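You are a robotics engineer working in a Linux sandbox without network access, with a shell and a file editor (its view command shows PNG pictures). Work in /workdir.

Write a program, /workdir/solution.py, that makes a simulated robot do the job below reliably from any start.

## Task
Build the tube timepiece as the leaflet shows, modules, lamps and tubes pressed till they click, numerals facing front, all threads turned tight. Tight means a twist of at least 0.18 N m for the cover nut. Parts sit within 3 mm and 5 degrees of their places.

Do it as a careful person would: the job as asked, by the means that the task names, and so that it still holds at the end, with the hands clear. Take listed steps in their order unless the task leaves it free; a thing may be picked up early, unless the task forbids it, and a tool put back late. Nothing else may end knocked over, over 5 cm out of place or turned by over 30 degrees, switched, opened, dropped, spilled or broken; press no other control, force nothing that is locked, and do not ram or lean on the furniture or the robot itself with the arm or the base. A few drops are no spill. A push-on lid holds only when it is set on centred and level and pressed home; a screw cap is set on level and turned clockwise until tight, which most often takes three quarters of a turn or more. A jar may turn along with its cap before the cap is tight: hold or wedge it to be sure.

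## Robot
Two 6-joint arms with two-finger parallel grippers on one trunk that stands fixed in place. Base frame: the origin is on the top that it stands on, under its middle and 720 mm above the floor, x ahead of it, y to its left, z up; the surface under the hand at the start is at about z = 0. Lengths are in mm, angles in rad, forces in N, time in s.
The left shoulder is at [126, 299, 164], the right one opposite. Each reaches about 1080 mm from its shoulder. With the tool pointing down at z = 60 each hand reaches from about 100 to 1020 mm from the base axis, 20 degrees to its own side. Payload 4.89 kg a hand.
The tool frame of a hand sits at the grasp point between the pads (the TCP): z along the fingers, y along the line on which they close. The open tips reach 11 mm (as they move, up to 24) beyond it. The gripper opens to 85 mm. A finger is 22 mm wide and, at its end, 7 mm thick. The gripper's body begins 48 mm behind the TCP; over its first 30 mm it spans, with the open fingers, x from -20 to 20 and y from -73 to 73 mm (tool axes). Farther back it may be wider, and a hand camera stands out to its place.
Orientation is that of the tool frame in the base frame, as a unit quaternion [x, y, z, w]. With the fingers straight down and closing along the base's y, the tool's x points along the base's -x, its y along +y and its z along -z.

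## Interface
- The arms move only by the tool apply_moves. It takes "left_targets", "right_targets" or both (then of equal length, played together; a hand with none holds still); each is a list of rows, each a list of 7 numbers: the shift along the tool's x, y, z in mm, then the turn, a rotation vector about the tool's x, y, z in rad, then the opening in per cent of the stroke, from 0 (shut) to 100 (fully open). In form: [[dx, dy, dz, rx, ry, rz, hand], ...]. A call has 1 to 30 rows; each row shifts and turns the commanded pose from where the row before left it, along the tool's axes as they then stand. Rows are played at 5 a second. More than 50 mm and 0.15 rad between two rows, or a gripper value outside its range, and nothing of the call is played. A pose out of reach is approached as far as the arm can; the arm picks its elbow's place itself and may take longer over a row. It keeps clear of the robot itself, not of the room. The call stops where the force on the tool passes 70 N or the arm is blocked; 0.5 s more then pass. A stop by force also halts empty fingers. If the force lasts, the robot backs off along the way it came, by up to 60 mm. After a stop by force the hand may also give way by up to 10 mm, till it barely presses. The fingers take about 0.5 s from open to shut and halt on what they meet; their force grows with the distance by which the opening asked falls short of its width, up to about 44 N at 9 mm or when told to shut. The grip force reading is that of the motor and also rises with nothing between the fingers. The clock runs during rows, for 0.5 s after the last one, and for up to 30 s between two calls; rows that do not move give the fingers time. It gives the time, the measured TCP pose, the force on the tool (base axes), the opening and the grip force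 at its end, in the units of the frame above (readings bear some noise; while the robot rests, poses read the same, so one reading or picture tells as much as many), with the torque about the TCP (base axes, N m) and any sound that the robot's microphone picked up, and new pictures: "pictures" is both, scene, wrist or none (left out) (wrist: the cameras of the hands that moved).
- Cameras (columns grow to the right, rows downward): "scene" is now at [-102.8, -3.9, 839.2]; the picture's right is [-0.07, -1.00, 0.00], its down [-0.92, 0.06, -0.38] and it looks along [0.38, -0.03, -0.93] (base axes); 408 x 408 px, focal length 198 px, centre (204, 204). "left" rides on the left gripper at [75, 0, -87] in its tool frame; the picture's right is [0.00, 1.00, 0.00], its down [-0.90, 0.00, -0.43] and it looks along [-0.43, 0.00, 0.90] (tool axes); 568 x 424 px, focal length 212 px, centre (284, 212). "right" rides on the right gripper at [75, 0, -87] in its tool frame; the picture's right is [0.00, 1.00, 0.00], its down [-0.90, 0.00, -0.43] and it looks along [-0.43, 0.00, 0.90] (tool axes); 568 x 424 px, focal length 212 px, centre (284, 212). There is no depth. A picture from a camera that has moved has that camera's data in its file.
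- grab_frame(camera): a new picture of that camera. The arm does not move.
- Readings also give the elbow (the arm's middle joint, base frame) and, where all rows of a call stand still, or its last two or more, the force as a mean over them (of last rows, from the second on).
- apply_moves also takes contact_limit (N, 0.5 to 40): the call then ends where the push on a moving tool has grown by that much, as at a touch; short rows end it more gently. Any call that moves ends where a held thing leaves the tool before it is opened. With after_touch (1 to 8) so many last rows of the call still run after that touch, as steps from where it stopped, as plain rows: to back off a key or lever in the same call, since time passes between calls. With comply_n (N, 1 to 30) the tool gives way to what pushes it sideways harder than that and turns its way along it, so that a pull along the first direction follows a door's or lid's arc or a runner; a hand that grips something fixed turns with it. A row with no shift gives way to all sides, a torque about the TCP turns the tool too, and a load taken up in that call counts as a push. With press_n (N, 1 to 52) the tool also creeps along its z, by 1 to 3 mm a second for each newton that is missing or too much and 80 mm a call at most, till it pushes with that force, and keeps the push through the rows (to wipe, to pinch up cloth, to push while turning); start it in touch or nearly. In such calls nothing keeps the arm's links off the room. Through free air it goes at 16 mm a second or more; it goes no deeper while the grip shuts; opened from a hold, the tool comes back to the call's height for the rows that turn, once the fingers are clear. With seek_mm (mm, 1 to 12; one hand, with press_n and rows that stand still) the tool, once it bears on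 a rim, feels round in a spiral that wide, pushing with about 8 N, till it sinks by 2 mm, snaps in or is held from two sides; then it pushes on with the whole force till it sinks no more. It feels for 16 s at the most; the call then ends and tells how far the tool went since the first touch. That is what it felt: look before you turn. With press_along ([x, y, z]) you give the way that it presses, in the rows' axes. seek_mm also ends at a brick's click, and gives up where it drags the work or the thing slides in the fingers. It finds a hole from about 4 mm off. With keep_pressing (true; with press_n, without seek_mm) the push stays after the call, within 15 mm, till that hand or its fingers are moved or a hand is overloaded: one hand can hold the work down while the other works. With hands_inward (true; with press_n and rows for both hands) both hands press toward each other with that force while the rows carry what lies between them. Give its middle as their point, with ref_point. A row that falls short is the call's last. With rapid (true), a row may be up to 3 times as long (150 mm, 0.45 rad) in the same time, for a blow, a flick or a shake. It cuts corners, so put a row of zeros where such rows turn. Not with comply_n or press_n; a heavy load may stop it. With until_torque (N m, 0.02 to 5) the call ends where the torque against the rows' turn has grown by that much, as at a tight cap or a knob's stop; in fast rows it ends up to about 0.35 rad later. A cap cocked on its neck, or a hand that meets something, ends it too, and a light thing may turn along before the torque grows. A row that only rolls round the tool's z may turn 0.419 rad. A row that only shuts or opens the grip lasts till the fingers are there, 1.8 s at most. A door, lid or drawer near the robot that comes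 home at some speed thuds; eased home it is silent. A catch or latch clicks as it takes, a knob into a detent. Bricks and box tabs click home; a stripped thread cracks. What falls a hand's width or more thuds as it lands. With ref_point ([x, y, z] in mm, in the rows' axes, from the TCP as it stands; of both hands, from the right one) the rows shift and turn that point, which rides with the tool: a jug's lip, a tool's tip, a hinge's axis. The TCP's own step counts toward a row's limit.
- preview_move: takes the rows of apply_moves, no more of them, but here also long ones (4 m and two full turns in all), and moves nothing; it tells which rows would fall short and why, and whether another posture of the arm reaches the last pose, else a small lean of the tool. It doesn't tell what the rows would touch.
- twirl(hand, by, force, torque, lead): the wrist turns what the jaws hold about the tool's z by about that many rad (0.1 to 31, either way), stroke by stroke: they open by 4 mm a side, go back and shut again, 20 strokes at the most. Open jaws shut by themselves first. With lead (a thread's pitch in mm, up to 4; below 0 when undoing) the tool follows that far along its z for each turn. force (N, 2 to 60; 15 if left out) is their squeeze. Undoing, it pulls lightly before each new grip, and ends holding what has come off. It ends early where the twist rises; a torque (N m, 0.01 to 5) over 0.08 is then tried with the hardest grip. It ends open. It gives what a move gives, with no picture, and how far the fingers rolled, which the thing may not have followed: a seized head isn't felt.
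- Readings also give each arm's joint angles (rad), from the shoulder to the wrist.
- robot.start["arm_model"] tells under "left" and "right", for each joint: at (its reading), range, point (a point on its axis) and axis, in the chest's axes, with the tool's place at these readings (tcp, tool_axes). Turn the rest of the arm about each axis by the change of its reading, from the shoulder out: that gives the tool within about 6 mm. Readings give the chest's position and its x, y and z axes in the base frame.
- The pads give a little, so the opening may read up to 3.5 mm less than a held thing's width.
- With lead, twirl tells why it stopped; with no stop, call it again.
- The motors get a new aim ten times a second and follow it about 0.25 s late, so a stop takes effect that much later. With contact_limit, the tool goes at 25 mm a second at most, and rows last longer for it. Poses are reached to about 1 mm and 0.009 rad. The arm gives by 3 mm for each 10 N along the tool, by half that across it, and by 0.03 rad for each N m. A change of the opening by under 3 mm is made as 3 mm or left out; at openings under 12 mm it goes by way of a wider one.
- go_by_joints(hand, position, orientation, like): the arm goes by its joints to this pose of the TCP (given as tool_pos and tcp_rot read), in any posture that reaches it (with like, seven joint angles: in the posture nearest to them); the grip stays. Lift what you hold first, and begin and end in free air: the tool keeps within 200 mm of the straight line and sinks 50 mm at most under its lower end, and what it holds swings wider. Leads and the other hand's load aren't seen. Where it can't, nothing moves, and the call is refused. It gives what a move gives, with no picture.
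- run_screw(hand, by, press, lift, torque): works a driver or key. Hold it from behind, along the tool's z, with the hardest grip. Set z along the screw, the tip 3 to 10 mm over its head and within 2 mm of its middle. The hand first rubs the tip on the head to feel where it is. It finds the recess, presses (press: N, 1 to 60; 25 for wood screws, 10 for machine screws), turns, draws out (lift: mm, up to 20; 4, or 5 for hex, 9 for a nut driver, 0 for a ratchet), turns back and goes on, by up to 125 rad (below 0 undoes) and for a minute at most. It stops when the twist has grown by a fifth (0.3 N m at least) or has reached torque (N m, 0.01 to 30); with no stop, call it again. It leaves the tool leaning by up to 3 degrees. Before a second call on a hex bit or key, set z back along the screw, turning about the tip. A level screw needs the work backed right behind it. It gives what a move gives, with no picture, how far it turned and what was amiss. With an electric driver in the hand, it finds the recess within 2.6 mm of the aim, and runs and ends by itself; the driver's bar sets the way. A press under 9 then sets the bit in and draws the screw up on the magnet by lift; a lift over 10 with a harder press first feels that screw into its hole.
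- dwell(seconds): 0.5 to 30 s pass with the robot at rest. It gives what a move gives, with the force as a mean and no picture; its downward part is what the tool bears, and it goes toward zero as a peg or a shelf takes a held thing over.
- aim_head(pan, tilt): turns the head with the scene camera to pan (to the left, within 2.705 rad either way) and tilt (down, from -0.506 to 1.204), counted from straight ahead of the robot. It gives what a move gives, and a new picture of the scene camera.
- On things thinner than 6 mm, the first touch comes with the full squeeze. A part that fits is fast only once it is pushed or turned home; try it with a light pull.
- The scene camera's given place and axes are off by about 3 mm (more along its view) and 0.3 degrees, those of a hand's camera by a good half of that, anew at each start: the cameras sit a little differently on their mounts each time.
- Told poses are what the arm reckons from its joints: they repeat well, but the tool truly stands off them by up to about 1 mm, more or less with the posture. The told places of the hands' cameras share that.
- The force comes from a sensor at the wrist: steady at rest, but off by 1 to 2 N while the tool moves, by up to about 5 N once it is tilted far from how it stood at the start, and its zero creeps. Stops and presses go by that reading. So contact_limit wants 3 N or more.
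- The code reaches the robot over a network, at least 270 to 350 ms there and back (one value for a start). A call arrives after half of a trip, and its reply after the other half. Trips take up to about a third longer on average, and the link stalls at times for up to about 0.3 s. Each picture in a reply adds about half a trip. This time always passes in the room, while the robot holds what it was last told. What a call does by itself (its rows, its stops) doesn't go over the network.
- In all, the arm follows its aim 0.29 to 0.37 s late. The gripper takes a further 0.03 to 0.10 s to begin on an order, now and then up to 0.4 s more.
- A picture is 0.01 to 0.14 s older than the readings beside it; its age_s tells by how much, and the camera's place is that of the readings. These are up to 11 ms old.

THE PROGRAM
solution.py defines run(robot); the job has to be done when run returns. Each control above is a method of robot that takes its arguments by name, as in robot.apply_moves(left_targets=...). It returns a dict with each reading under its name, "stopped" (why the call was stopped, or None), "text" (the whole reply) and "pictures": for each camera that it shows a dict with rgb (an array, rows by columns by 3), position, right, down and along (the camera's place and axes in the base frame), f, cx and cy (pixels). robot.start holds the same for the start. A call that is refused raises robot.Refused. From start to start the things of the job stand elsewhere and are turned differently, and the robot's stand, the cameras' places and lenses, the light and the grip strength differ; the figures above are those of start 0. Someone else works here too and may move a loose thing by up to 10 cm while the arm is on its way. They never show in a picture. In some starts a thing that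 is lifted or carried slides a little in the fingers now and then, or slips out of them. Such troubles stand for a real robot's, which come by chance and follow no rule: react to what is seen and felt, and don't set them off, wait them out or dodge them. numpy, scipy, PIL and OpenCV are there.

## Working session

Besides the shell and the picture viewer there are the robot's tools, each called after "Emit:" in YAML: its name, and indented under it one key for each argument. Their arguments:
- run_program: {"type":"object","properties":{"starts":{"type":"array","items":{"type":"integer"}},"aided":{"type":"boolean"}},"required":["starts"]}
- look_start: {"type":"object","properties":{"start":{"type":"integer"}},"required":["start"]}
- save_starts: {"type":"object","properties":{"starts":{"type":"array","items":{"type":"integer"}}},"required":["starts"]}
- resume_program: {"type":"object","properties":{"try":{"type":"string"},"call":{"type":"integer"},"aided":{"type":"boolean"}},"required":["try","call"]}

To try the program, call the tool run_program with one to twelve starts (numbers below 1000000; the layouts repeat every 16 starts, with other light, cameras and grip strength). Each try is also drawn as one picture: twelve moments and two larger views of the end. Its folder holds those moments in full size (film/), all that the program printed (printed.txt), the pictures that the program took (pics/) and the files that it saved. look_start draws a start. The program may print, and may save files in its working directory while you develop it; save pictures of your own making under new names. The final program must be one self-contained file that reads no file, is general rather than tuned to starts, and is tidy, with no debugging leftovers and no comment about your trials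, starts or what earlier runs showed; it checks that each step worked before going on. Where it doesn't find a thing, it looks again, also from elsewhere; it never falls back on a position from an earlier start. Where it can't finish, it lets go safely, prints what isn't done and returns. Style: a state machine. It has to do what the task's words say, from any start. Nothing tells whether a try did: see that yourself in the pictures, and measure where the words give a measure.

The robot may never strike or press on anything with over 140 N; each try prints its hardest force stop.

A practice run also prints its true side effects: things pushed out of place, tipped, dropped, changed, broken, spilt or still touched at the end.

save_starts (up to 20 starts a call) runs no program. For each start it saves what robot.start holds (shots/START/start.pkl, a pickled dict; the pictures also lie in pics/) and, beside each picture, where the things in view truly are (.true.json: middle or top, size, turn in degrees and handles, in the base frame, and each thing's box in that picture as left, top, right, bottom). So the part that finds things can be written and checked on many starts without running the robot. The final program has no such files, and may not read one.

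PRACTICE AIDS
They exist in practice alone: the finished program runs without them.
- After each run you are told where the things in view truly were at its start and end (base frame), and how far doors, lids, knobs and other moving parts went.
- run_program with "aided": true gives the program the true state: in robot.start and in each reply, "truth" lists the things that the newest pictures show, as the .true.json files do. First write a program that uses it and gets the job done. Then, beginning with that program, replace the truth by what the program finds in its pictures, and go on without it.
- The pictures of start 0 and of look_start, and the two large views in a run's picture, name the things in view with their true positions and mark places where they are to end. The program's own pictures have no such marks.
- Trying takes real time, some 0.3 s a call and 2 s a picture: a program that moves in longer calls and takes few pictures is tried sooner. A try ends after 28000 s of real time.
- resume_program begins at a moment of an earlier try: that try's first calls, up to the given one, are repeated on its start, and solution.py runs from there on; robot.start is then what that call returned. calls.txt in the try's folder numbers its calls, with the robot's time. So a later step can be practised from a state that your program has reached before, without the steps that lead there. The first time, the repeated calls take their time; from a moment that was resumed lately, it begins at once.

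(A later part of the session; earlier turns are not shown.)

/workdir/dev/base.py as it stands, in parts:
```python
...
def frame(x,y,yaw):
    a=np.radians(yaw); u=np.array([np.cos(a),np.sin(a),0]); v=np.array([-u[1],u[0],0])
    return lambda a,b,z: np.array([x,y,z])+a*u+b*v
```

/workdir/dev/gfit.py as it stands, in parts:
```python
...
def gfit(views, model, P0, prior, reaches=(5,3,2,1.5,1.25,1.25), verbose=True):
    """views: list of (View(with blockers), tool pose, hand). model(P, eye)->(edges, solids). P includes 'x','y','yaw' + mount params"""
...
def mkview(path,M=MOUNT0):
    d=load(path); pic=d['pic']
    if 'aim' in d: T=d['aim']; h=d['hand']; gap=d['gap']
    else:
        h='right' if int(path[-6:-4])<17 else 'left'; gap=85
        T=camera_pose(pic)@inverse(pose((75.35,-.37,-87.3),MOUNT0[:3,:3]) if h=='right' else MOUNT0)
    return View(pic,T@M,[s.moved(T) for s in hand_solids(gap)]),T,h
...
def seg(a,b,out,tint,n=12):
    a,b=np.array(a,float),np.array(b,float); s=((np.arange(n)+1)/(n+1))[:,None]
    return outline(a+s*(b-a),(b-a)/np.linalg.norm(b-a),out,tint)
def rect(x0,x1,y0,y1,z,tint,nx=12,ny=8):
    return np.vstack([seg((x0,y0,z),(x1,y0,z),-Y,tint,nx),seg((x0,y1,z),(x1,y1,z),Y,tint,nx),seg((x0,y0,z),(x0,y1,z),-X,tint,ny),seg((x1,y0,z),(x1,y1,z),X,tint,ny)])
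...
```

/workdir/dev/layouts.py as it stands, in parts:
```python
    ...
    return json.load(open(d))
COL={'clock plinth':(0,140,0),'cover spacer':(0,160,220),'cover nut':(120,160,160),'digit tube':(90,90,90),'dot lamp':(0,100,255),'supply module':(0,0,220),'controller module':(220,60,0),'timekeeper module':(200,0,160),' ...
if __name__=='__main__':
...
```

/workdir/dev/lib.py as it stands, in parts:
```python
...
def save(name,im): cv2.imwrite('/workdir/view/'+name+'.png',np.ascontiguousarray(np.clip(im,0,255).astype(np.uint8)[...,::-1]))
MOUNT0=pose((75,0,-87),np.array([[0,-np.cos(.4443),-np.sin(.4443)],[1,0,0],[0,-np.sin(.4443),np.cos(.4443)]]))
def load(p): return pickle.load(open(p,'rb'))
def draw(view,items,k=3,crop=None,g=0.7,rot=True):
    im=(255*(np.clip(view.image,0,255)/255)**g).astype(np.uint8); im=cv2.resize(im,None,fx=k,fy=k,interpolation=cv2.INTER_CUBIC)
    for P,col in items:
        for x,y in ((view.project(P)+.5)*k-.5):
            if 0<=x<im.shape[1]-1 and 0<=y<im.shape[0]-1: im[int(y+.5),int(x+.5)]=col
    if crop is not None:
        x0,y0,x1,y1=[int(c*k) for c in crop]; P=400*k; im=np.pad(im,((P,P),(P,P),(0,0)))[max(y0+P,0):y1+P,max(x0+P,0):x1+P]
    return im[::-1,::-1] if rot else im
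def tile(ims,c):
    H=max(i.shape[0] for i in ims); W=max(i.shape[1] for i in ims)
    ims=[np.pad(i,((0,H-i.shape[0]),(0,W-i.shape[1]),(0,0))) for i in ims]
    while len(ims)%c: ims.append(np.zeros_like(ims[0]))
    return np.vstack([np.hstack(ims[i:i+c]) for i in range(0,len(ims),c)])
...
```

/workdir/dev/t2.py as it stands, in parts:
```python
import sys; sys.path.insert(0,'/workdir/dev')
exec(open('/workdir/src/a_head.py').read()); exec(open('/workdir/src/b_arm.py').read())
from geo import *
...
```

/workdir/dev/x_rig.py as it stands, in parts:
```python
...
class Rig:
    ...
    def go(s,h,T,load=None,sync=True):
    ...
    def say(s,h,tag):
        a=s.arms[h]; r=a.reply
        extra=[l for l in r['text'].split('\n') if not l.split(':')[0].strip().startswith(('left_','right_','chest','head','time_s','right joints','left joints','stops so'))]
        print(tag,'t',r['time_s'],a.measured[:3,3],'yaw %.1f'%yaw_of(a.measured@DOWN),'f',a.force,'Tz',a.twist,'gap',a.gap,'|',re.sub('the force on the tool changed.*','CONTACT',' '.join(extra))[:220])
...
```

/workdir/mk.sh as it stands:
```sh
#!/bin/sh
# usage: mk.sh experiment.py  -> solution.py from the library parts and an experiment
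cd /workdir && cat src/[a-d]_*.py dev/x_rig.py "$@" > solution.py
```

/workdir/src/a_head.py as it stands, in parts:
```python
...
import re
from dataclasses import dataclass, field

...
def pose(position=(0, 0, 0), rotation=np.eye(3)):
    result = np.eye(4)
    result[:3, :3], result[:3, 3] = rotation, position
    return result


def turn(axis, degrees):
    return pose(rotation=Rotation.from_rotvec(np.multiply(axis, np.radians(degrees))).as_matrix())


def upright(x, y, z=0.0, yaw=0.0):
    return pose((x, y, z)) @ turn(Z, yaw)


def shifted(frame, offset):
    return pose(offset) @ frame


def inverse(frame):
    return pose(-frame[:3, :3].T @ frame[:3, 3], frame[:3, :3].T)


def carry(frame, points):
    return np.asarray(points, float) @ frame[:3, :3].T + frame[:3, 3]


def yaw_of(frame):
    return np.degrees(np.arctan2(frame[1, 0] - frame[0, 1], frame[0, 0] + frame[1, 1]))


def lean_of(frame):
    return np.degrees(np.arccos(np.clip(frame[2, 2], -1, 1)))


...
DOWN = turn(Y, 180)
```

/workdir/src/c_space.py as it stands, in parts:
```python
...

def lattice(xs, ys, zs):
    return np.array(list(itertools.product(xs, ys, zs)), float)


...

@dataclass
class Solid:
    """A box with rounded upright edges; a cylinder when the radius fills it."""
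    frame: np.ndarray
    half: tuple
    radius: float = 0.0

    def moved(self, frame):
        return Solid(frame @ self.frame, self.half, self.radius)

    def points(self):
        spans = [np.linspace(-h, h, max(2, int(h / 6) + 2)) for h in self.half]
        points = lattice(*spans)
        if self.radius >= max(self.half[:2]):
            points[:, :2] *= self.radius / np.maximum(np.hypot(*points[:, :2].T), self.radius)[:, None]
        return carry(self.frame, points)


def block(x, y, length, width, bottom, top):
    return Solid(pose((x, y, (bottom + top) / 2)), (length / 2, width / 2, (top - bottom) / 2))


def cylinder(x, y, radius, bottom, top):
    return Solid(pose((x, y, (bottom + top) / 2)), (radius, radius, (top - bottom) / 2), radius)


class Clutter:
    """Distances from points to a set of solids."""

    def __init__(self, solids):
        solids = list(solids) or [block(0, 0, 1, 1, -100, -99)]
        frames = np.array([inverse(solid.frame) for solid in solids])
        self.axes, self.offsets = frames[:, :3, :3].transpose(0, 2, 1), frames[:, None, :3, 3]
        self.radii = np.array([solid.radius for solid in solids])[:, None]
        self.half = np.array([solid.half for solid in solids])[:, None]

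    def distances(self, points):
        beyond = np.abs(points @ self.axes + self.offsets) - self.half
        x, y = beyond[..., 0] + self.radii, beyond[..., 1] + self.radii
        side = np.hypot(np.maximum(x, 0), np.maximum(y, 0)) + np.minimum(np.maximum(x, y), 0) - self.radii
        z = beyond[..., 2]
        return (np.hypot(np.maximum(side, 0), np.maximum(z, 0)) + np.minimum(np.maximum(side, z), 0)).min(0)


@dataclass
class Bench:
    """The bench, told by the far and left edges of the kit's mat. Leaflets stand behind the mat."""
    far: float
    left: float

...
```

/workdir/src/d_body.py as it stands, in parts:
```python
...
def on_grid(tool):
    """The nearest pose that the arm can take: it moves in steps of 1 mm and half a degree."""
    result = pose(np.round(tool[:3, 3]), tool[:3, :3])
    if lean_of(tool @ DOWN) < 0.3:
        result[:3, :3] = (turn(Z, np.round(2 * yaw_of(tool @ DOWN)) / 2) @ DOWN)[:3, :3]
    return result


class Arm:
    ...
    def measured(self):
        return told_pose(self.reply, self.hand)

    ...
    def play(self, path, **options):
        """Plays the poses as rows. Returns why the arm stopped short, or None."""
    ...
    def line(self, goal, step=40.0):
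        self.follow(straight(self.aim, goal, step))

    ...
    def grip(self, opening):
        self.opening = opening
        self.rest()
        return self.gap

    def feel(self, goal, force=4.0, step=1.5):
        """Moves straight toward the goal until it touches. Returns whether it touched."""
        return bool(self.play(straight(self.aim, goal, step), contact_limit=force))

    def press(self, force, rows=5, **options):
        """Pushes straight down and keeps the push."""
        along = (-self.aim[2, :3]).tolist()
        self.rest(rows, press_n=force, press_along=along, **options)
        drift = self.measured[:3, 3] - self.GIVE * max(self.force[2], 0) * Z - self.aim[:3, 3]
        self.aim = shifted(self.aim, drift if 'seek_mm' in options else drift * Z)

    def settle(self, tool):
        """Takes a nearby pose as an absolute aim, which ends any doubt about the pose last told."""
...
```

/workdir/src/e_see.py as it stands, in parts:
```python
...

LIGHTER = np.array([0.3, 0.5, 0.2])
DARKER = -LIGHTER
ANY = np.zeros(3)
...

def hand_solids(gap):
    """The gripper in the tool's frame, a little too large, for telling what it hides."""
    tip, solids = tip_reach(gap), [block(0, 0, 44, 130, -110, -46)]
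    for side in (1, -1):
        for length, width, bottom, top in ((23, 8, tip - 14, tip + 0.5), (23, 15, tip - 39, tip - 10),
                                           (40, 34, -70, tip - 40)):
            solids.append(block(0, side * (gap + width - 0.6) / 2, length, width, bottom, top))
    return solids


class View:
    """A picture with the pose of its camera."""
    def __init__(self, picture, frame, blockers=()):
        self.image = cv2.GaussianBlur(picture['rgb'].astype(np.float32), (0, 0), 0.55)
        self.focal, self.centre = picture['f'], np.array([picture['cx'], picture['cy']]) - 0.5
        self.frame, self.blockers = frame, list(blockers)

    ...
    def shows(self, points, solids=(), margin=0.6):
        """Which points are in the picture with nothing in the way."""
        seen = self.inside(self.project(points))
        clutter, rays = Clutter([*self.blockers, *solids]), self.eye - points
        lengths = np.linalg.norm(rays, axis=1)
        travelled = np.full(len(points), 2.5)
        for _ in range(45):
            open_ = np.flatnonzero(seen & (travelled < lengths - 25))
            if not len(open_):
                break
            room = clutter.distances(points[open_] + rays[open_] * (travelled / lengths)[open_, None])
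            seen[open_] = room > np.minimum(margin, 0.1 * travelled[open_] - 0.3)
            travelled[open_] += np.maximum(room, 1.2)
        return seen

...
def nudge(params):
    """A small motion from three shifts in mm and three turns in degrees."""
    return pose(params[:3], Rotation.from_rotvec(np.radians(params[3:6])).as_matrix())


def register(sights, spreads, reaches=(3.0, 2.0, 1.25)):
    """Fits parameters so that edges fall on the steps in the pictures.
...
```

View /workdir/view/a.png

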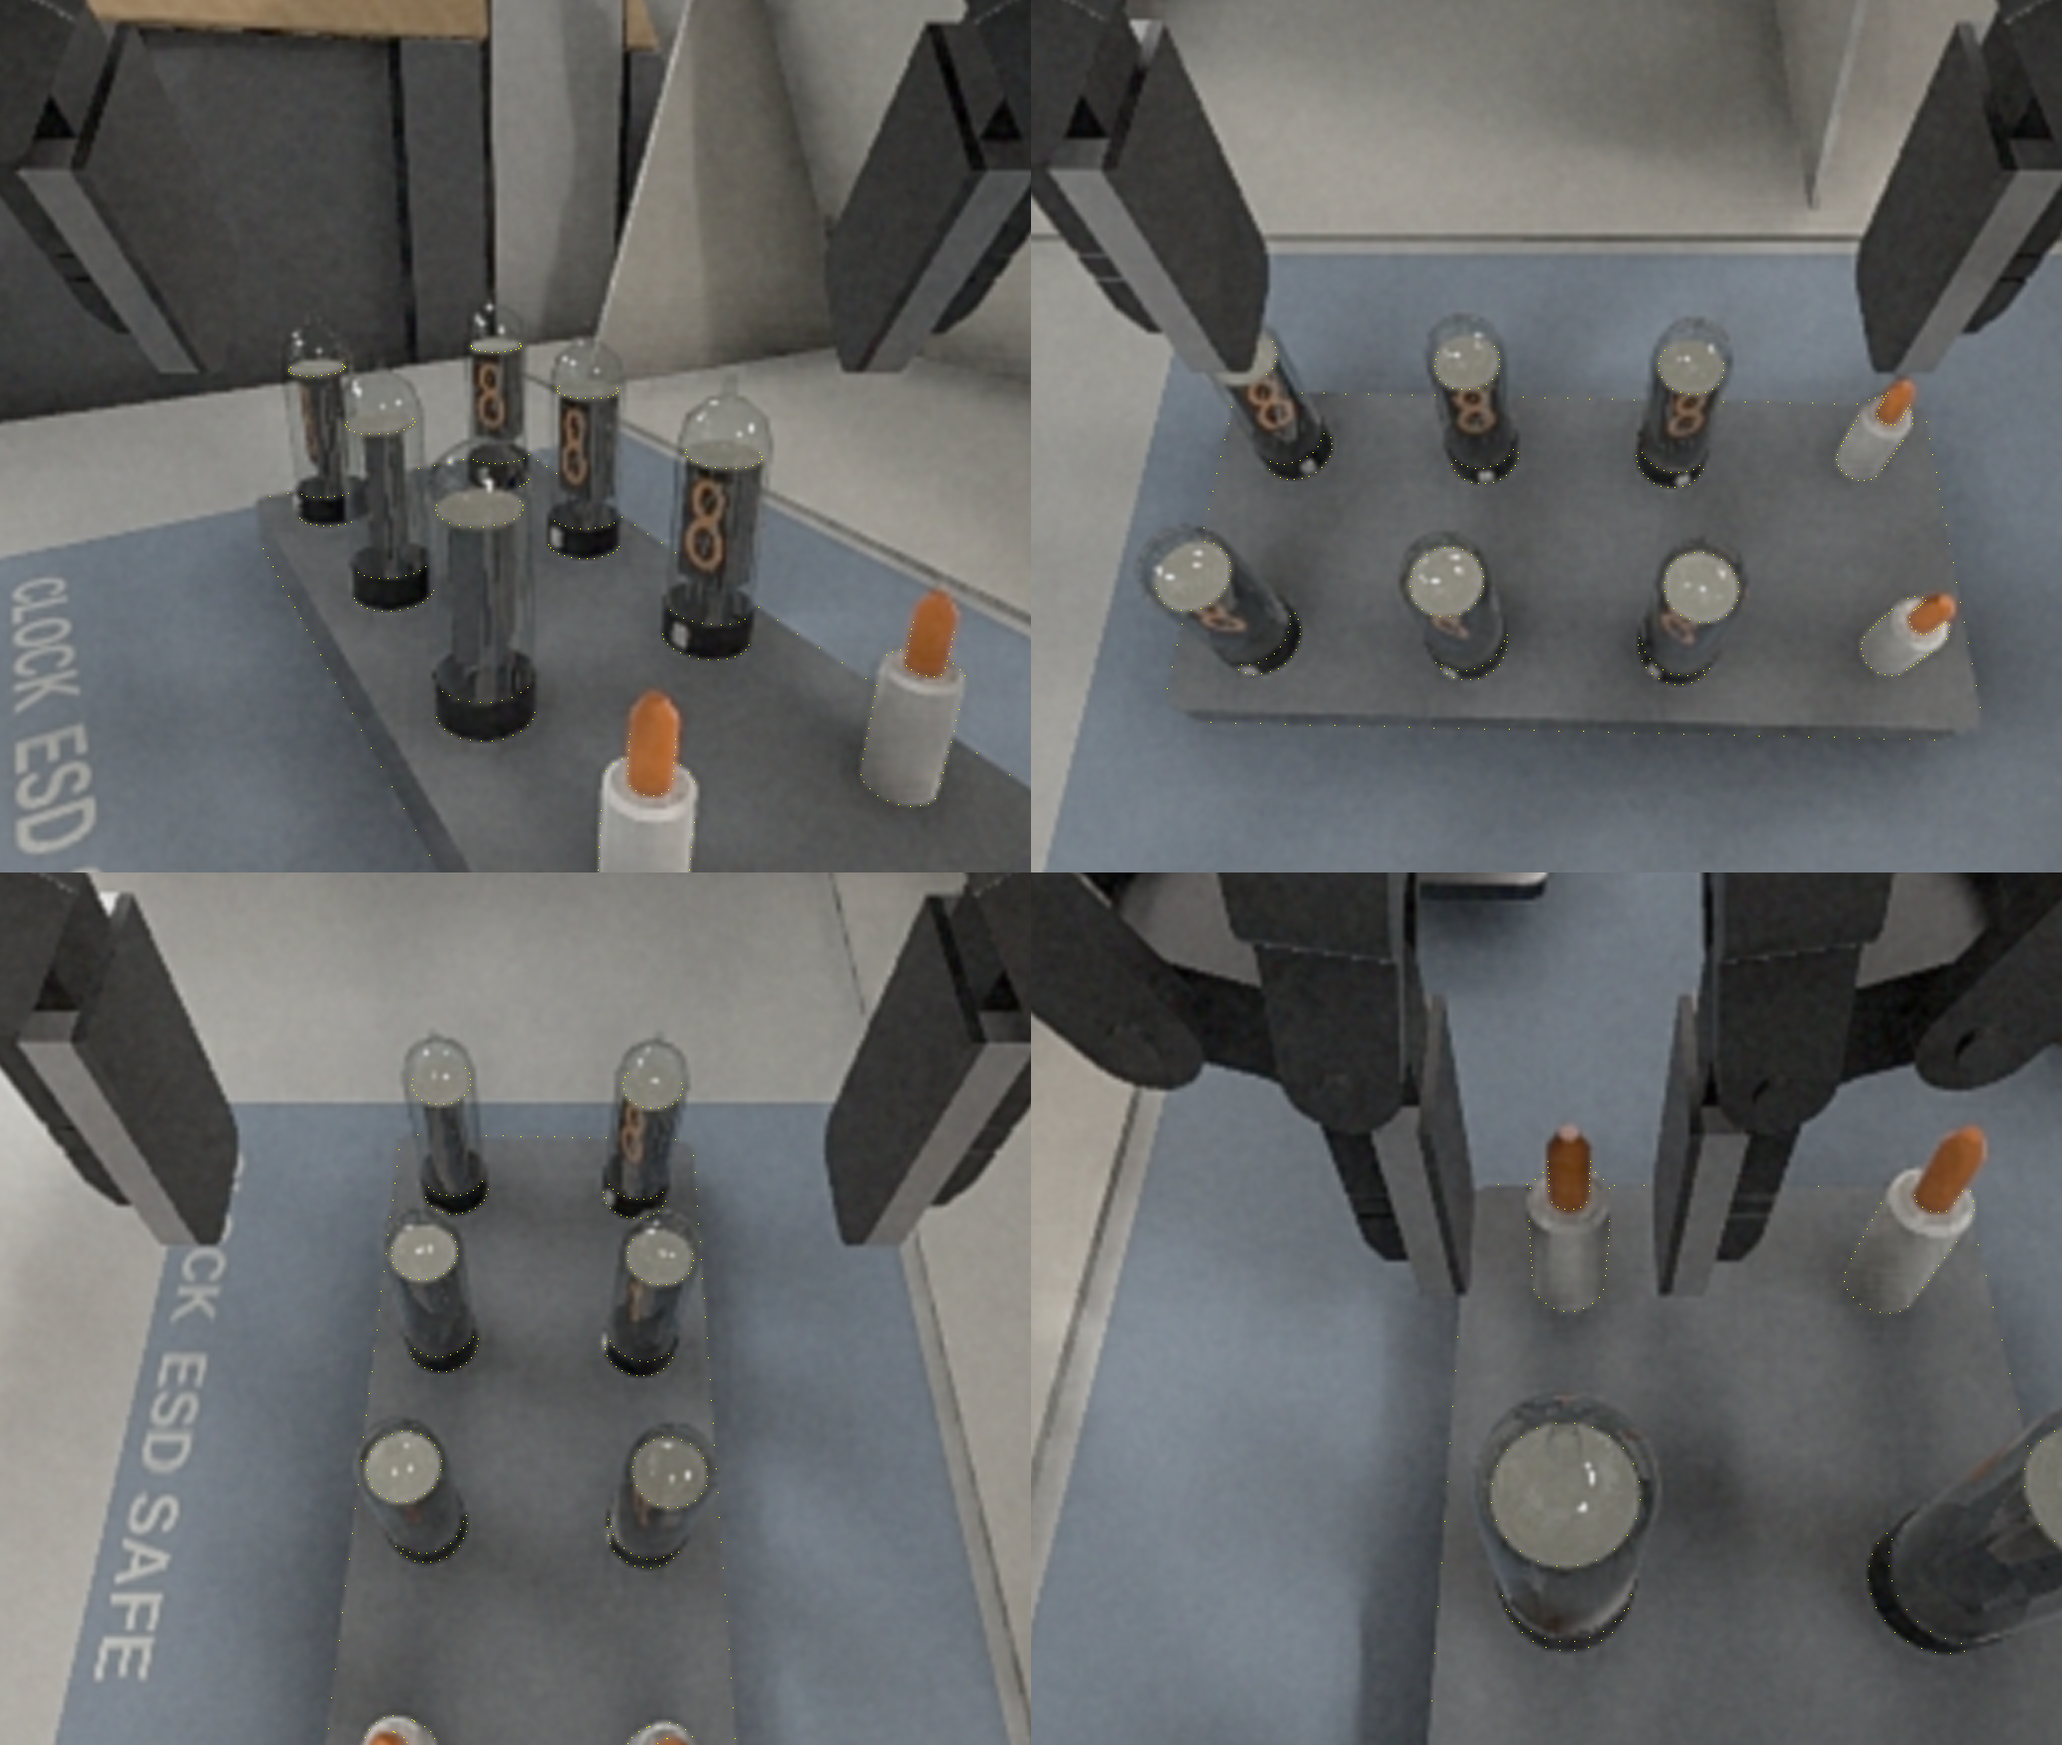

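```bash
cd /workdir && python3 - <<'E'
s=open('src/c_space.py').read()
s=s.replace('''    """A box with rounded upright edges; a cylinder when the radius fills it."""
    frame: np.ndarray
    half: tuple
    radius: float = 0.0

    def moved(self, frame):
        return Solid(frame @ self.frame, self.half, self.radius)
''','''    """A box or, with a radius, a cylinder. Bores are round holes through it: place along x and radius."""
    frame: np.ndarray
    half: tuple
    radius: float = 0.0
    colour: str = 'any'
    bores: tuple = ()

    def moved(self, frame):
        return replace(self, frame=frame @ self.frame)
''')
s=s.replace('''        if self.radius >= max(self.half[:2]):
''','''        if self.radius:
''')
s=s.replace('''def block(x, y, length, width, bottom, top):
    return Solid(pose((x, y, (bottom + top) / 2)), (length / 2, width / 2, (top - bottom) / 2))


def cylinder(x, y, radius, bottom, top):
    return Solid(pose((x, y, (bottom + top) / 2)), (radius, radius, (top - bottom) / 2), radius)
''','''def block(x, y, length, width, bottom, top, colour='any', bores=()):
    return Solid(pose((x, y, (bottom + top) / 2)), (length / 2, width / 2, (top - bottom) / 2), 0, colour, bores)


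def cylinder(x, y, radius, bottom, top, colour='any'):
    return Solid(pose((x, y, (bottom + top) / 2)), (radius, radius, (top - bottom) / 2), radius, colour)
''')
old=s[s.index("        self.half = np.array([solid.half for"):s.index("@dataclass\nclass Bench")]
new='''        self.half = np.array([solid.half for solid in solids])[:, None]
        self.bores = [(index, *bore) for index, solid in enumerate(solids) for bore in solid.bores] if hollow else []

    def distances(self, points):
        local = points @ self.axes + self.offsets
        beyond = np.abs(local) - self.half
        x, y = beyond[..., 0] + self.radii, beyond[..., 1] + self.radii
        side = np.hypot(np.maximum(x, 0), np.maximum(y, 0)) + np.minimum(np.maximum(x, y), 0) - self.radii
        for index, place, radius in self.bores:
            side[index] = np.maximum(side[index], radius - np.hypot(local[index, :, 0] - place, local[index, :, 1]))
        z = beyond[..., 2]
        return (np.hypot(np.maximum(side, 0), np.maximum(z, 0)) + np.minimum(np.maximum(side, z), 0)).min(0)


'''
s=s.replace(old,new).replace("    def __init__(self, solids):\n        solids = list","    def __init__(self, solids, hollow=False):\n        solids = list")
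open('src/c_space.py','w').write(s)
a=open('src/a_head.py').read().replace("import dataclass, field","import dataclass, field, replace")
open('src/a_head.py','w').write(a)

s=open('src/e_see.py').read()
s=s.replace("Clutter([*self.blockers, *solids]), self.eye","Clutter([*self.blockers, *solids], hollow=True), self.eye")
old=s[s.index("LIGHTER = "):s.index("def hand_solids")]
new='''TINTS = {'any': (0, 0, 0), 'white': (0.3, 0.5, 0.2), 'grey': (0.3, 0.5, 0.2), 'black': (-0.3, -0.5, -0.2),
         'red': (0.7, -0.7, -0.5), 'blue': (-0.9, -0.2, 0.8), 'purple': (0.3, -1.1, 0.6), 'green': (-0.9, 0.9, -0.2),
         'cream': (1.0, 0.5, -1.2), 'brass': (0.7, 0.3, -1.1), 'orange': (0.9, -0.2, -0.8)}


def camera_pose(picture):
    left, _, right = np.linalg.svd(np.column_stack([picture['right'], picture['down'], picture['along']]))
    return pose(picture['position'], left @ right)


def outline(points, tangents, outward, colour):
    """Edge samples, one to a row: place, direction, the way out, and how the inside differs in colour."""
    return np.hstack(np.broadcast_arrays(points, tangents, outward, np.array(TINTS[colour], float)))


def moved_edges(edges, frame):
    return np.hstack([carry(frame, edges[:, :3]), edges[:, 3:6] @ frame[:3, :3].T,
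                      edges[:, 6:9] @ frame[:3, :3].T, edges[:, 9:]])


def segment(start, end, outward, colour):
    start, end = np.array(start, float), np.array(end, float)
    length = np.linalg.norm(end - start)
    count = int(length / (1.2 + length / 120))
    shares = (np.arange(count)[:, None] + 1) / (count + 1)
    return outline(start + shares * (end - start), (end - start) / length, outward, colour)


def circle(x, y, z, radius, colour, middle=0.0, span=180.0):
    count = int(np.radians(2 * span) * radius / 1.2)
    angles = np.radians(middle + span * (2 * np.arange(count) + 1 - count) / max(count, 1))
    out = np.column_stack([np.cos(angles), np.sin(angles), 0 * angles])
    return outline((x, y, z) + radius * out, np.cross(Z, out), out, colour)


def silhouette(solid, eye):
    """The edges along which a solid stands out against what is behind it."""
    eye, half, edges = carry(inverse(solid.frame), eye), np.array(solid.half), [np.zeros((0, 12))]
    if solid.radius:
        bearing = np.degrees(np.arctan2(eye[1], eye[0]))
        span = np.degrees(np.arccos(min(solid.radius / (np.hypot(*eye[:2]) + 1e-9), 1)))
        for z in (half[2], -half[2]):
            arc = (bearing + 180, 180 - span) if eye[2] * np.sign(z) > half[2] else (bearing, span)
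            edges.append(circle(0, 0, z, solid.radius, solid.colour, *arc))
        for angle in np.radians([bearing + span, bearing - span] if span else []):
            out = np.array([np.cos(angle), np.sin(angle), 0])
            edges.append(segment(solid.radius * out - half * Z, solid.radius * out + half * Z, out, solid.colour))
    else:
        for (a, b, along), (i, j) in itertools.product([(X, Y, Z), (Y, Z, X), (Z, X, Y)], lattice((1, -1), (1, -1))):
            if (eye @ a * i > half @ a) != (eye @ b * j > half @ b):
                middle, out = half * (i * a + j * b), i * a + j * b
                edges.append(segment(middle - half * along, middle + half * along, out, solid.colour))
    return moved_edges(np.vstack(edges), solid.frame)


'''
s=s.replace(old,new)
open('src/e_see.py','w').write(s)
c=open('src/c_space.py').read()
c=c.replace("def lattice(xs, ys, zs):\n    return np.array(list(itertools.product(xs, ys, zs)), float)","def lattice(*axes):\n    return np.array(list(itertools.product(*axes)), float)")
open('src/c_space.py','w').write(c)
E
cat > dev/oldprims.py <<'E'
LIGHTER = np.array([0.3, 0.5, 0.2]); DARKER = -LIGHTER; ANY = np.zeros(3)
def outline(points, tangents, outward, tint): return np.hstack(np.broadcast_arrays(np.atleast_2d(points), tangents, outward, np.array(TINTS[tint] if isinstance(tint,str) else tint,float))).astype(float)
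def bearing(eye, x=0.0, y=0.0): return np.degrees(np.arctan2(eye[1] - y, eye[0] - x))
E
sed -i '1a exec(open("/workdir/dev/oldprims.py").read())' dev/gfit.py
cd dev && cat > g5.py <<'E'
from gfit import *
from g1 import model as m1
def model(P,eye,_):
    E,S=m1(P,eye,_); E=[E]; S=S[:-3]
    for k in 'rcp':
        u=P[k+'u']; L=P[k+'sl']; W=P['sw']; z=P['mz']; v=P['pv']
        E+=[seg((u-L,v-W,27.7 if eye[1]<v-6 else z),(u+L,v-W,27.7 if eye[1]<v-6 else z),-Y,ANY,12),seg((u-L,v+W,27.7 if eye[1]>v+6 else z),(u+L,v+W,27.7 if eye[1]>v+6 else z),Y,ANY,12),
            seg((u-L,v-W,27.7 if eye[0]<u-15 else z),(u-L,v+W,27.7 if eye[0]<u-15 else z),-X,ANY,6),seg((u+L,v-W,27.7 if eye[0]>u+15 else z),(u+L,v+W,27.7 if eye[0]>u+15 else z),X,ANY,6),
            rect(u-L+P['wl'],u+L-P['wl'],v-P['iw'],v+P['iw'],z,DARKER,10,4)]
    return np.vstack(E),S
P0=dict(x=188.9,y=87.24,yaw=-124.1,bz=27.58,bl=131.2,bw=40.2,t88=88.1,t62=62.07,t13=13,v=-19.1,sz=36.8,sr=11.05,hr=3.87,lu=37.57,lz=36.2,lr=7.05,lh=2.5,su=120,str=3,ru=-75.06,cu=0,pu=70.1,rl=27.3,cl=24.4,pl=20.2,pv=23.84,pw=14.3,pz=27.8,rmx=0.15,rmy=-1.75,rmz=2.87,rma=0.05,rmb=-0.14,rmc=0.19,rf=-0.18)
pri={k:.02 for k in P0}
P0.update(rsl=20,csl=15.5,psl=11.5,sw=6,mz=35.6,wl=2.2,iw=3.7)
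V=[mkview(f) for f in [f'/workdir/runs/023_start0/{n}.pkl' for n in ('stud0','stud1','back','top')]+['/workdir/runs/010_start0/cal%02d.pkl'%k for k in range(6)]]
P,F=gfit(V,model,P0,pri,reaches=(3,2,2,1.5,1.25))
E
python3 g5.py | sed 's/([0-9.]*)//g; s/.*rf=//'
```

```text
med |r| 0.2017018193592376 inl 0.8653092006033183
-0.16  rsl=19.61  csl=15.69  psl=11.68  sw=5.71  mz=35.51  wl=2.58  iw=3.04
```

```bash
cd /workdir && cat > src/f_kit.py <<'E'


# ---------------------------------------------------------------- the kit

@dataclass(eq=False)
class Kind:
    """The shape of a thing. Its origin is at the middle of its foot, its front is toward -y."""
    name: str
    solids: list
    holes: tuple = ()
    period: int = 360

    def edges(self, eye):
        return np.vstack([silhouette(solid, eye) for solid in self.solids if solid.colour != 'unseen']
                         + [hole for hole in self.holes if eye[2] > hole[0, 2]])

    def at(self, frame):
        return [solid.moved(frame) for solid in self.solids]


def module(name, colour, length, plug, *components):
    corner = segment((-length / 2, -4, 8.6), (8 - length / 2, -12, 8.6), X + Y, 'white') * (1, 1, 1, 1, 1, 1, 1, 1, 1, 1, 1, 1)
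    return Kind(name, [block(0, 0, plug, 6, 0, 7, 'black'), block(0, 0, length, 24, 7, 8.6, colour), *components],
                (corner,))


BOARD, ROW, BACK = 27.6, -19.0, 24.0
TUBE_PLACES, LAMP_PLACES, STUD_PLACES = (-88, -62, -13, 13, 62, 88), (-37.5, 37.5), (-120, 120)
MODULE_PLACES = ((-75, 'red', 54.5, 39.4), (0, 'blue', 48.6, 31.4), (70, 'purple', 40.5, 23.4))

PLINTH = Kind('plinth', [
    block(0, 0, 272, 90, 0, 26, 'unseen'), block(0, 0, 262, 80, 26, BOARD, 'green'),
    *[block(x, BACK, pad, 28.5, BOARD, BOARD + 0.1, colour) for x, colour, pad, _ in MODULE_PLACES],
    *[block(x, BACK, socket, 11.4, BOARD, 35.6) for x, _, _, socket in MODULE_PLACES],
    *[cylinder(x, ROW, 11, BOARD, 36.6, 'white') for x in TUBE_PLACES],
    *[cylinder(x, ROW, 7, BOARD, 36.2, 'white') for x in LAMP_PLACES],
    *[cylinder(x, ROW, 3, BOARD, 51.6, 'unseen') for x in STUD_PLACES]],
    (*[circle(x, ROW, 36.6, 3.9, 'black', 90, 140) for x in TUBE_PLACES],
     *[circle(x, ROW, 36.2, 2.5, 'black') for x in LAMP_PLACES]))
SUPPLY = module('supply module', 'red', 50, 33, block(12, 0, 16, 16, 8.6, 17), cylinder(-8, 2, 5, 8.6, 18.6))
CONTROLLER = module('controller module', 'blue', 44, 25, block(8, 0, 18, 16, 8.6, 16.5), block(-10, 2, 8, 8, 8.6, 9.6))
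TIMEKEEPER = module('timekeeper module', 'purple', 36, 17, cylinder(5, 0, 9.6, 8.6, 16.7))
SPACER = Kind('spacer', [cylinder(0, 0, 6.6, 0, 11.4, 'brass')], period=0)
COVER_BORES = (*[(x, 11) for x in TUBE_PLACES], *[(x, 6.8) for x in LAMP_PLACES], *[(x, 3.6) for x in STUD_PLACES])
COVER = Kind('cover', [block(0, 0, 262, 38, 0, 4, 'any', COVER_BORES)],
             tuple(circle(x, 0, z, radius, 'any') for x, radius in COVER_BORES for z in (0, 4)), period=180)
NUT = Kind('nut', [cylinder(0, 0, 7, 0, 4.5, 'brass'), cylinder(0, 0, 12.6, 4.5, 14.6, 'cream')],
           (circle(0, 0, 14.6, 3.1, 'black'),), period=0)
LAMP = Kind('lamp', [cylinder(0, 0, 2, 0, 7, 'unseen'), cylinder(0, 0, 6, 7, 28.8, 'white'),
                     cylinder(0, 0, 2.9, 28.8, 42, 'orange')], period=0)
TUBE = Kind('tube', [cylinder(0, 0, 3.5, 0, 7, 'unseen'), cylinder(0, 0, 9.3, 7, 15, 'black'),
                     cylinder(0, 0, 6.5, 15, 47.6, 'unseen'), cylinder(0, 0, 7.25, 47.6, 48, 'grey')])


def visible_edges(view, kind, frame, others=()):
    edges = kind.edges(carry(inverse(frame), view.eye))
    return edges[view.shows(carry(frame, edges[:, :3]), [*kind.at(frame), *others])]


def fit(views, kind, frame, spreads, others=(), reaches=(3.0, 2.0, 1.25)):
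    """Refines a thing's pose from its edges. Spreads are in the thing's own axes."""
    sights = [(view, visible_edges(view, kind, frame, others),
               lambda params, view=view: inverse(view.frame) @ frame @ nudge(params)) for view in views]
    params, share, doubt = register(sights, spreads, reaches)
    return frame @ nudge(params), share, doubt
E
sed -i 's/ \* (1, 1, 1, 1, 1, 1, 1, 1, 1, 1, 1, 1)//' src/f_kit.py
cat > /tmp/t.py <<'E'
import sys,time; sys.path.insert(0,'/workdir/dev')
from lib import *
LM=MOUNT0@nudge(np.array([-.61,-1.25,1.5,-.11,-.13,0]))
def mv(p):
    d=load(p); T=d['aim']; return View(d['pic'],T@LM,[s.moved(T) for s in hand_solids(d['gap'])]),T
PL=upright(188,87.5,0,-124); ims=[]
def show(v,k,F,oth=()): return carry(F,visible_edges(v,k,F,oth)[:,:3])
for n,kind,dz,cov in (('spo0',SPACER,27,0),('spo1',SPACER,27,0),('covd',COVER,20.5,0),('covf',None,0,1),('no0',NUT,27,1),('no1',NUT,27,1)):
    v,T=mv('/workdir/runs/028_start0/%s.pkl'%n); it=[]; oth=COVER.at(PL@upright(0,ROW,39.6)) if cov else []
    if kind:
        F0=T@DOWN@pose((0,0,-dz)); t=time.time()
        F,sh,db=fit([v],kind,F0,(2,.3,.5,.01,1,.5 if kind is COVER else 0)); print(n,'part',(inverse(F0)@F)[:3,3],lean_of(F),sh,db,time.time()-t); it.append((show(v,kind,F),(0,255,255))); oth=oth+kind.at(F)
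    t=time.time(); P,sh,db=fit([v],PLINTH,PL,(3,3,.3,.1,.1,1),oth); print(n,P[:3,3],yaw_of(P),sh,db,time.time()-t)
    if kind: print('   part in plinth',(inverse(P)@F)[:3,3],yaw_of(inverse(P)@F))
    it.append((show(v,PLINTH,P,oth),(255,255,0))); ims.append(draw(v,it,3,(160,0,400,330)))
save('a',tile(ims,3))
E
python3 /tmp/t.py; tail -12 runs/028_start0/calls.txt
```

```text
spo0 part [-0.34  0.21  0.12] 0.08804851304695278 0.9642857142857143 [0.35 0.13 0.45 0.01 0.97 0.  ] 0.007175445556640625
spo0 [188.11  87.59   0.06] -124.02662003482754 0.9532710280373832 [0.17 0.16 0.16 0.1  0.09 0.1 ] 0.0366055965423584
   part in plinth [120.24 -19.48  56.14] -175.97336799883436
spo1 part [0.08 0.2  0.27] 0.25949321463038283 0.8928571428571429 [0.37 0.14 0.46 0.01 0.98 0.  ] 0.006688117980957031
spo1 [187.73  86.99   0.14] -124.12509324935291 0.7639429312581063 [0.04 0.06 0.08 0.07 0.06 0.04] 0.03296375274658203
   part in plinth [-120.84  -20.02   56.07] 154.12499203013252
covd part [ 0.66  0.23 -0.25] 0.3460631191385117 0.7197346600331676 [0.05 0.03 0.08 0.01 0.09 0.03] 0.02189159393310547
covd [186.81  87.85  -0.33] -123.48452235929749 0.8298555377207063 [0.04 0.05 0.07 0.08 0.06 0.03] 0.0433347225189209
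   part in plinth [ -1.77 -18.72  56.58] 179.8465559880246
covf [187.56  87.93  -0.3 ] -123.48061351385732 0.8505494505494505 [0.04 0.06 0.09 0.09 0.05 0.03] 0.04095649719238281
no0 part [-0.03  0.23 -0.16] 0.11979069616701 0.5368421052631579 [0.36 0.09 0.38 0.01 0.8  0.  ] 0.008197307586669922
no0 [187.14  88.97   0.18] -123.94314673587358 0.42454394693200664 [0.06 0.08 0.13 0.09 0.08 0.07] 0.031066417694091797
   part in plinth [-119.5   -18.03   55.63] 153.9431144745632
no1 part [ 0.04  0.17 -0.03] 0.3456743016448289 0.6105263157894737 [0.33 0.08 0.37 0.01 0.82 0.  ] 0.007940530776977539
no1 [187.91  89.2   -0.09] -123.44482327278877 0.952 [0.18 0.25 0.18 0.1  0.09 0.14] 0.034210920333862305
   part in plinth [120.92 -19.63  56.08] -176.55523018160048
162 339.1 s apply_moves
163 340.2 s go_by_joints
164 341.6 s apply_moves
165 344.0 s apply_moves
166 345.4 s apply_moves
167 347.7 s apply_moves
168 348.9 s go_by_joints
169 350.3 s apply_moves
170 351.6 s apply_moves
171 352.0 s grab_frame
172 360.1 s apply_moves
173 365.9 s apply_moves
```

View /workdir/view/a.png

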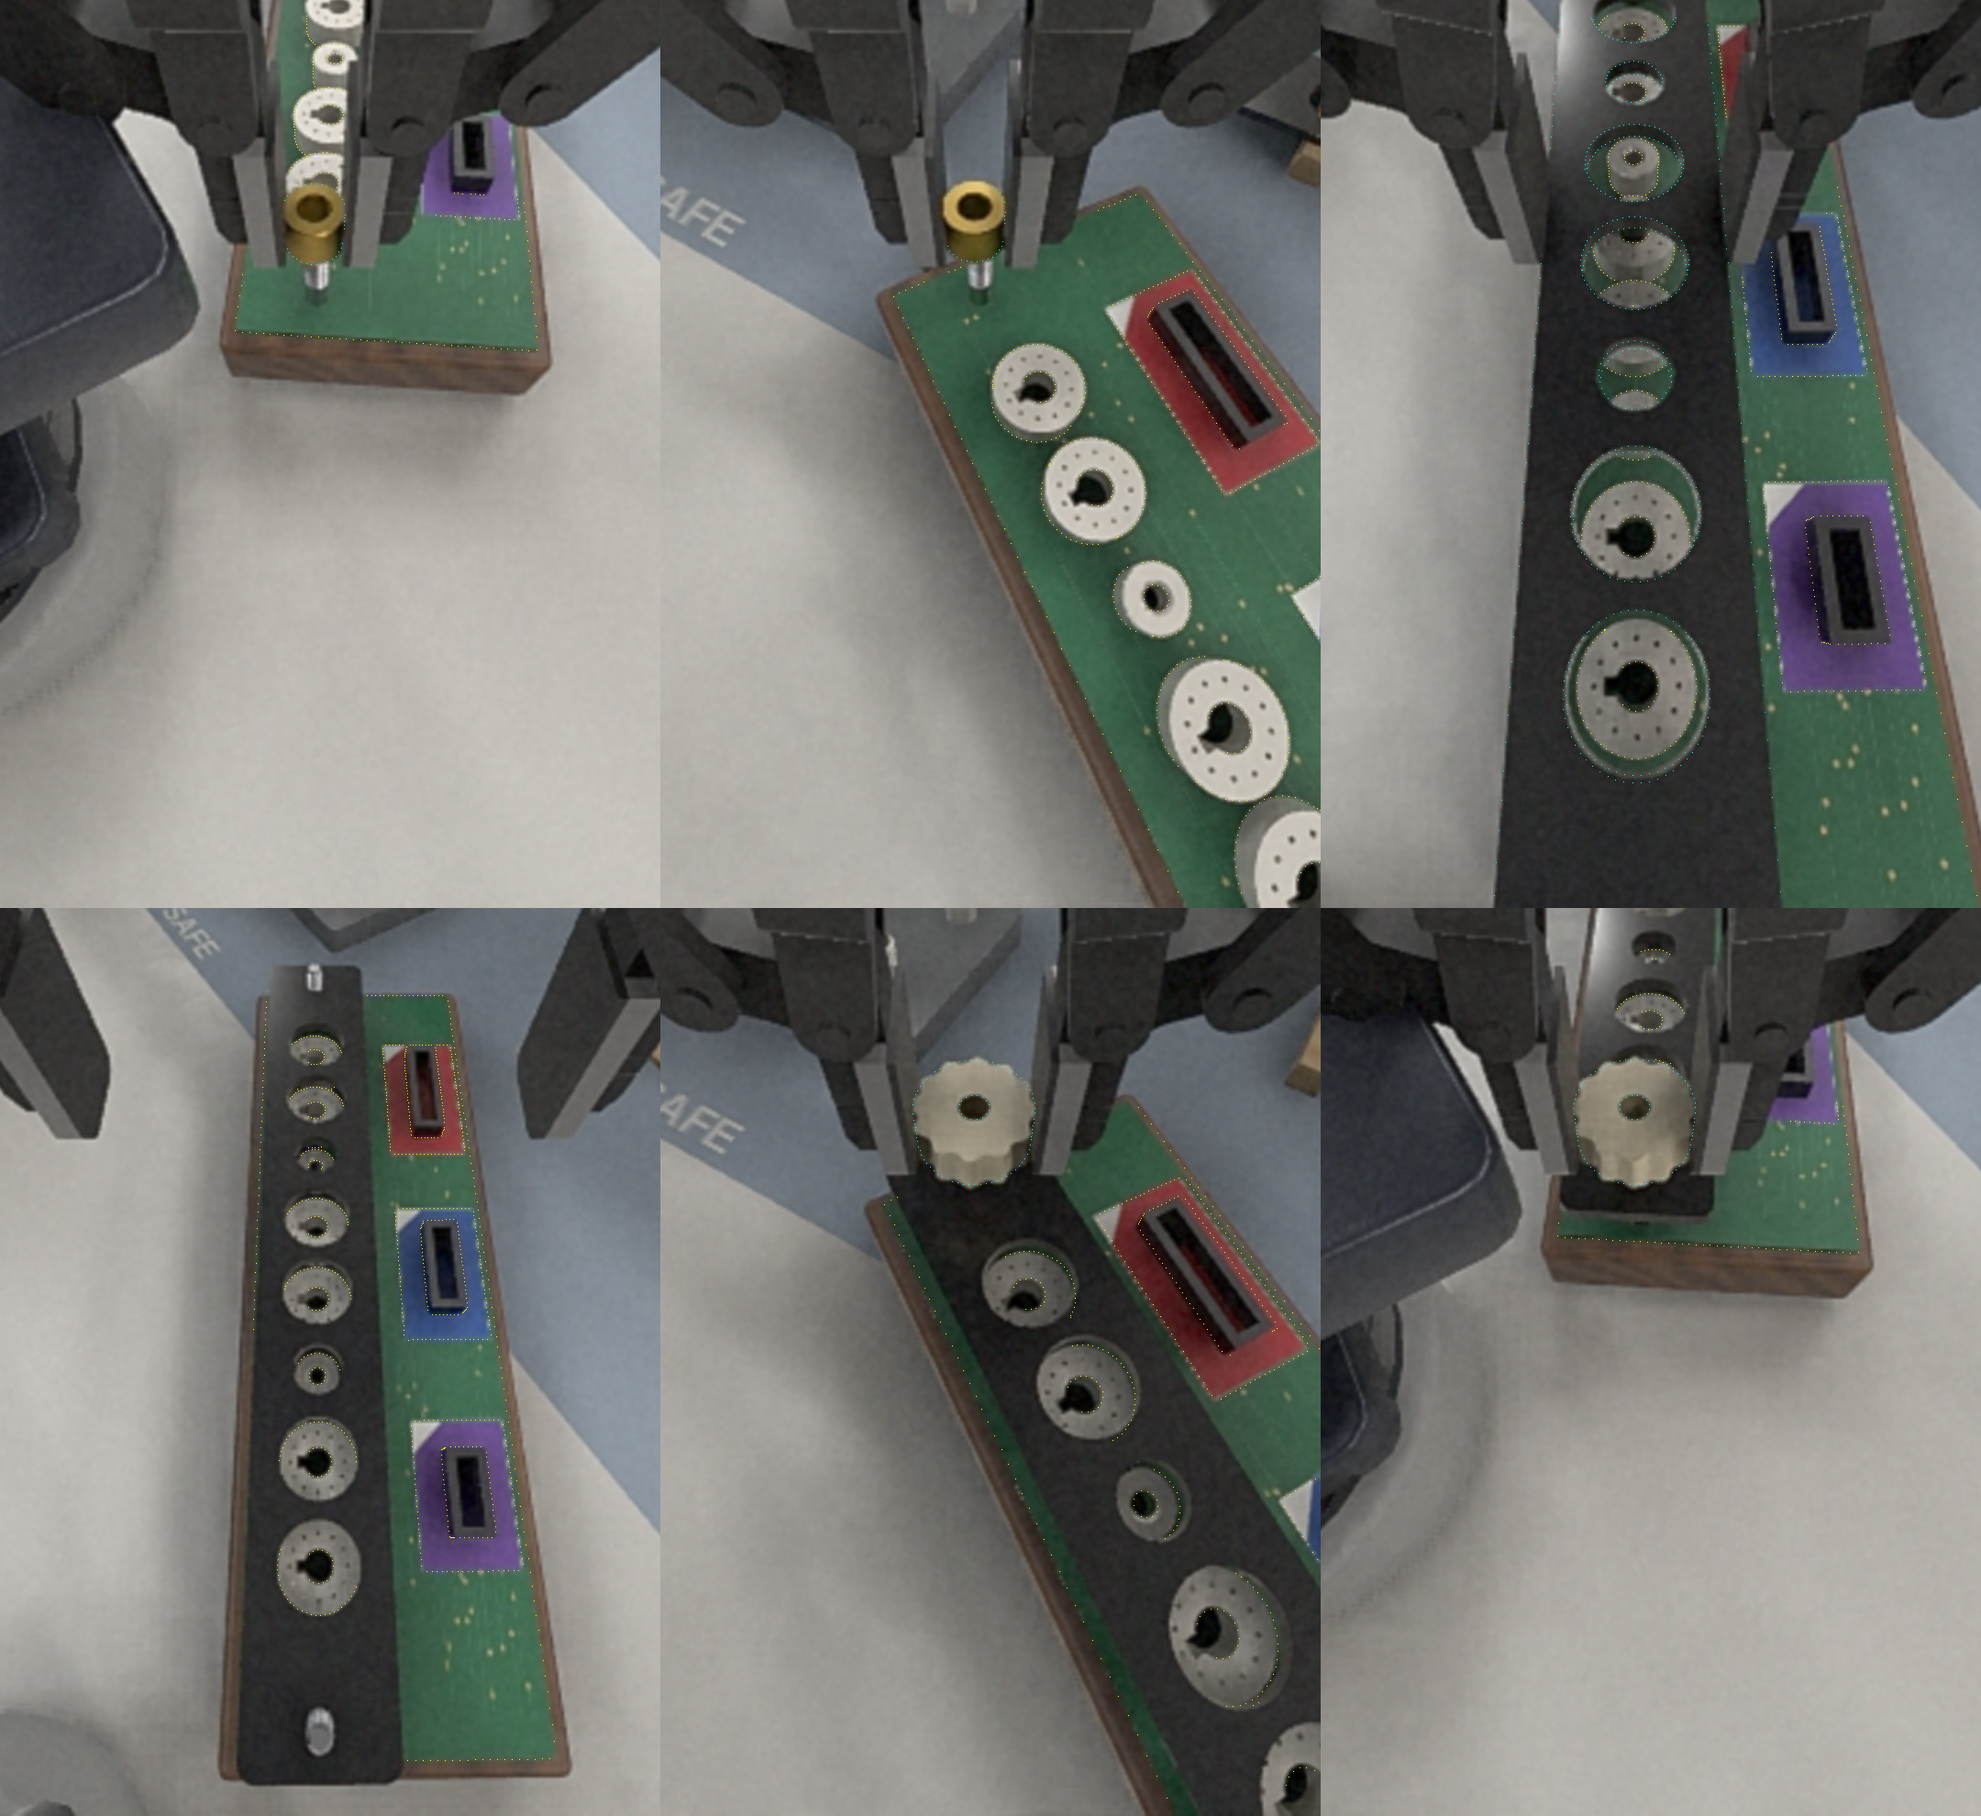

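```bash
cd /workdir && sed -i 's/src\/\[a-d\]_/src\/[a-f]_/' mk.sh && cat > dev/e21.py <<'E'
def run(robot):
    g=Rig(robot); h='left'; a=g.arms[h]; a.opening=0; g.active=h
    LM=pose((75,0,-87),np.array([[0,-np.cos(.4443),-np.sin(.4443)],[1,0,0],[0,-np.sin(.4443),np.cos(.4443)]]))@nudge(np.array([-.61,-1.25,1.5,-.11,-.13,0]))
    def tool(p,yaw): return upright(*p,yaw)@DOWN
    a.aim=on_grid(tool(a.measured[:3,3],60)); g.say(h,'start')
    a.press(4); g.say(h,'press')
    hit=0
    for i in range(26):
        a.play([a.aim@turn(Z,5 if hit else 10)],press_n=4,keep_pressing=True); g.say(h,'t%d'%i)
        if abs(a.twist)>0.08: hit=1
        if abs(a.twist)>0.7 or a.heard or yaw_of(a.aim@DOWN)<-75:
            if abs(a.twist)>0.7 or a.heard: break
            a.grip(34); a.line(tool(a.measured[:3,3].round(),60)); a.settle(a.aim); a.grip(0)
    a.grip(36); a.aim=a.measured; T=on_grid(tool((*a.measured[:2,3],150),yaw_of(a.measured@DOWN))); a.line(T); a.settle(T)
    PL=[upright(187.9,89.2,0,-123.45)]; g.solids=[block(0,0,272,90,0,60).moved(PL[0]),block(-25,0,124,76,0,72).moved(upright(331,348,0,-91))]
    def view(name):
        rep=robot.grab_frame(camera=h); pickle.dump(dict(pic=rep['pictures'][h],aim=a.aim,told=a.measured,gap=a.gap,hand=h),open(name+'.pkl','wb'))
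        return View(rep['pictures'][h],a.aim@LM,[s.moved(a.aim) for s in hand_solids(a.gap)])
    def plinth(v,oth=[]):
        for r in ((8,6,4),(3,2,1.25)):
            PL[0],sh,_=fit([v],PLINTH,PL[0],(3,3,.2,.05,.05,1),COVER.at(PL[0]@upright(0,ROW,39.6))+oth,r)
        print('plinth',PL[0][:3,3],yaw_of(PL[0]),sh); PL[0]=upright(*PL[0][:2,3],0,yaw_of(PL[0]))
    g.go(h,tool(carry(PL[0],(0,ROW,130)),56)); plinth(view('pl'))
    jobs=[(LAMP,(303.35,273.2),-91,41,26,-37.5,1),(LAMP,(355.3,272),-91,41,26,37.5,0),(TUBE,(356.5,322),-76,61,30,-13,1),(TUBE,(304.6,323.3),-131,61,30,13,2),(TUBE,(357.7,371.9),-81,61,30,-62,3)]
    for k,(kind,xy,yaw,dz,op,u,test) in enumerate(jobs):
        a.grip(op); T=on_grid(tool((*xy,150),yaw)); g.go(h,T); a.line(shifted(T,(7+dz-150)*Z),20); a.grip(0); g.say(h,'pick'); a.line(shifted(T,(27+dz-150)*Z),5); a.line(T)
        pz=29.5+dz; py=yaw_of(PL[0])
        T=on_grid(tool(carry(PL[0],(u,ROW,pz+20)),py)); g.go(h,shifted(T,50*Z)); a.line(T); a.settle(T); v=view('over%d'%k)
        F0=T@DOWN@pose((0,0,-dz)); F,sh,db=fit([v],kind,F0,(2,.3,.5,.01,1,0)); print('part',(inverse(F0)@F)[:3,3],lean_of(F),sh)
        plinth(v,kind.at(F)); held=inverse(T)@F
        def trial(du,dv,dyaw=0):
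            T2=tool((0,0,0),yaw_of(PL[0])+dyaw); T2=on_grid(shifted(T2,carry(PL[0],(u+du,ROW+dv,29.5+12))-(T2@held)[:3,3]))
            a.line(T2,10); a.settle(T2); t=a.feel(shifted(T2,-14*Z),step=1)
            print('  off',(inverse(PL[0])@T2@held)[:2,3]-(u,ROW),'dyaw',dyaw,'foot z %.1f'%(a.measured@held)[2,3],a.force,t)
            return T2
        if test==1:
            for du,dv in ((2,0),(-2,0),(1,0),(-1,0),(0,2),(0,-2),(0,1),(0,-1)): T2=trial(du,dv); a.line(T2,10)
        if test==2:
            for dy in (30,-20,15,-10,7,-5):
                T2=trial(0,0,dy); a.press(8); print('     pressed %.1f'%(a.measured@held)[2,3],a.force,a.twist,a.heard); a.line(T2,10)
        T2=trial(0,0); a.heard=''
        for n in (8,14,20,26,32,40,48):
            a.press(n); print('  press',n,'foot z %.1f'%(a.measured@held)[2,3],a.force,a.heard)
            if a.heard: break
        view('in%d'%k); a.grip(op-6); a.line(shifted(T,60*Z)); view('done%d'%k)
E
./mk.sh dev/e21.py
```

```text
(no output)
```

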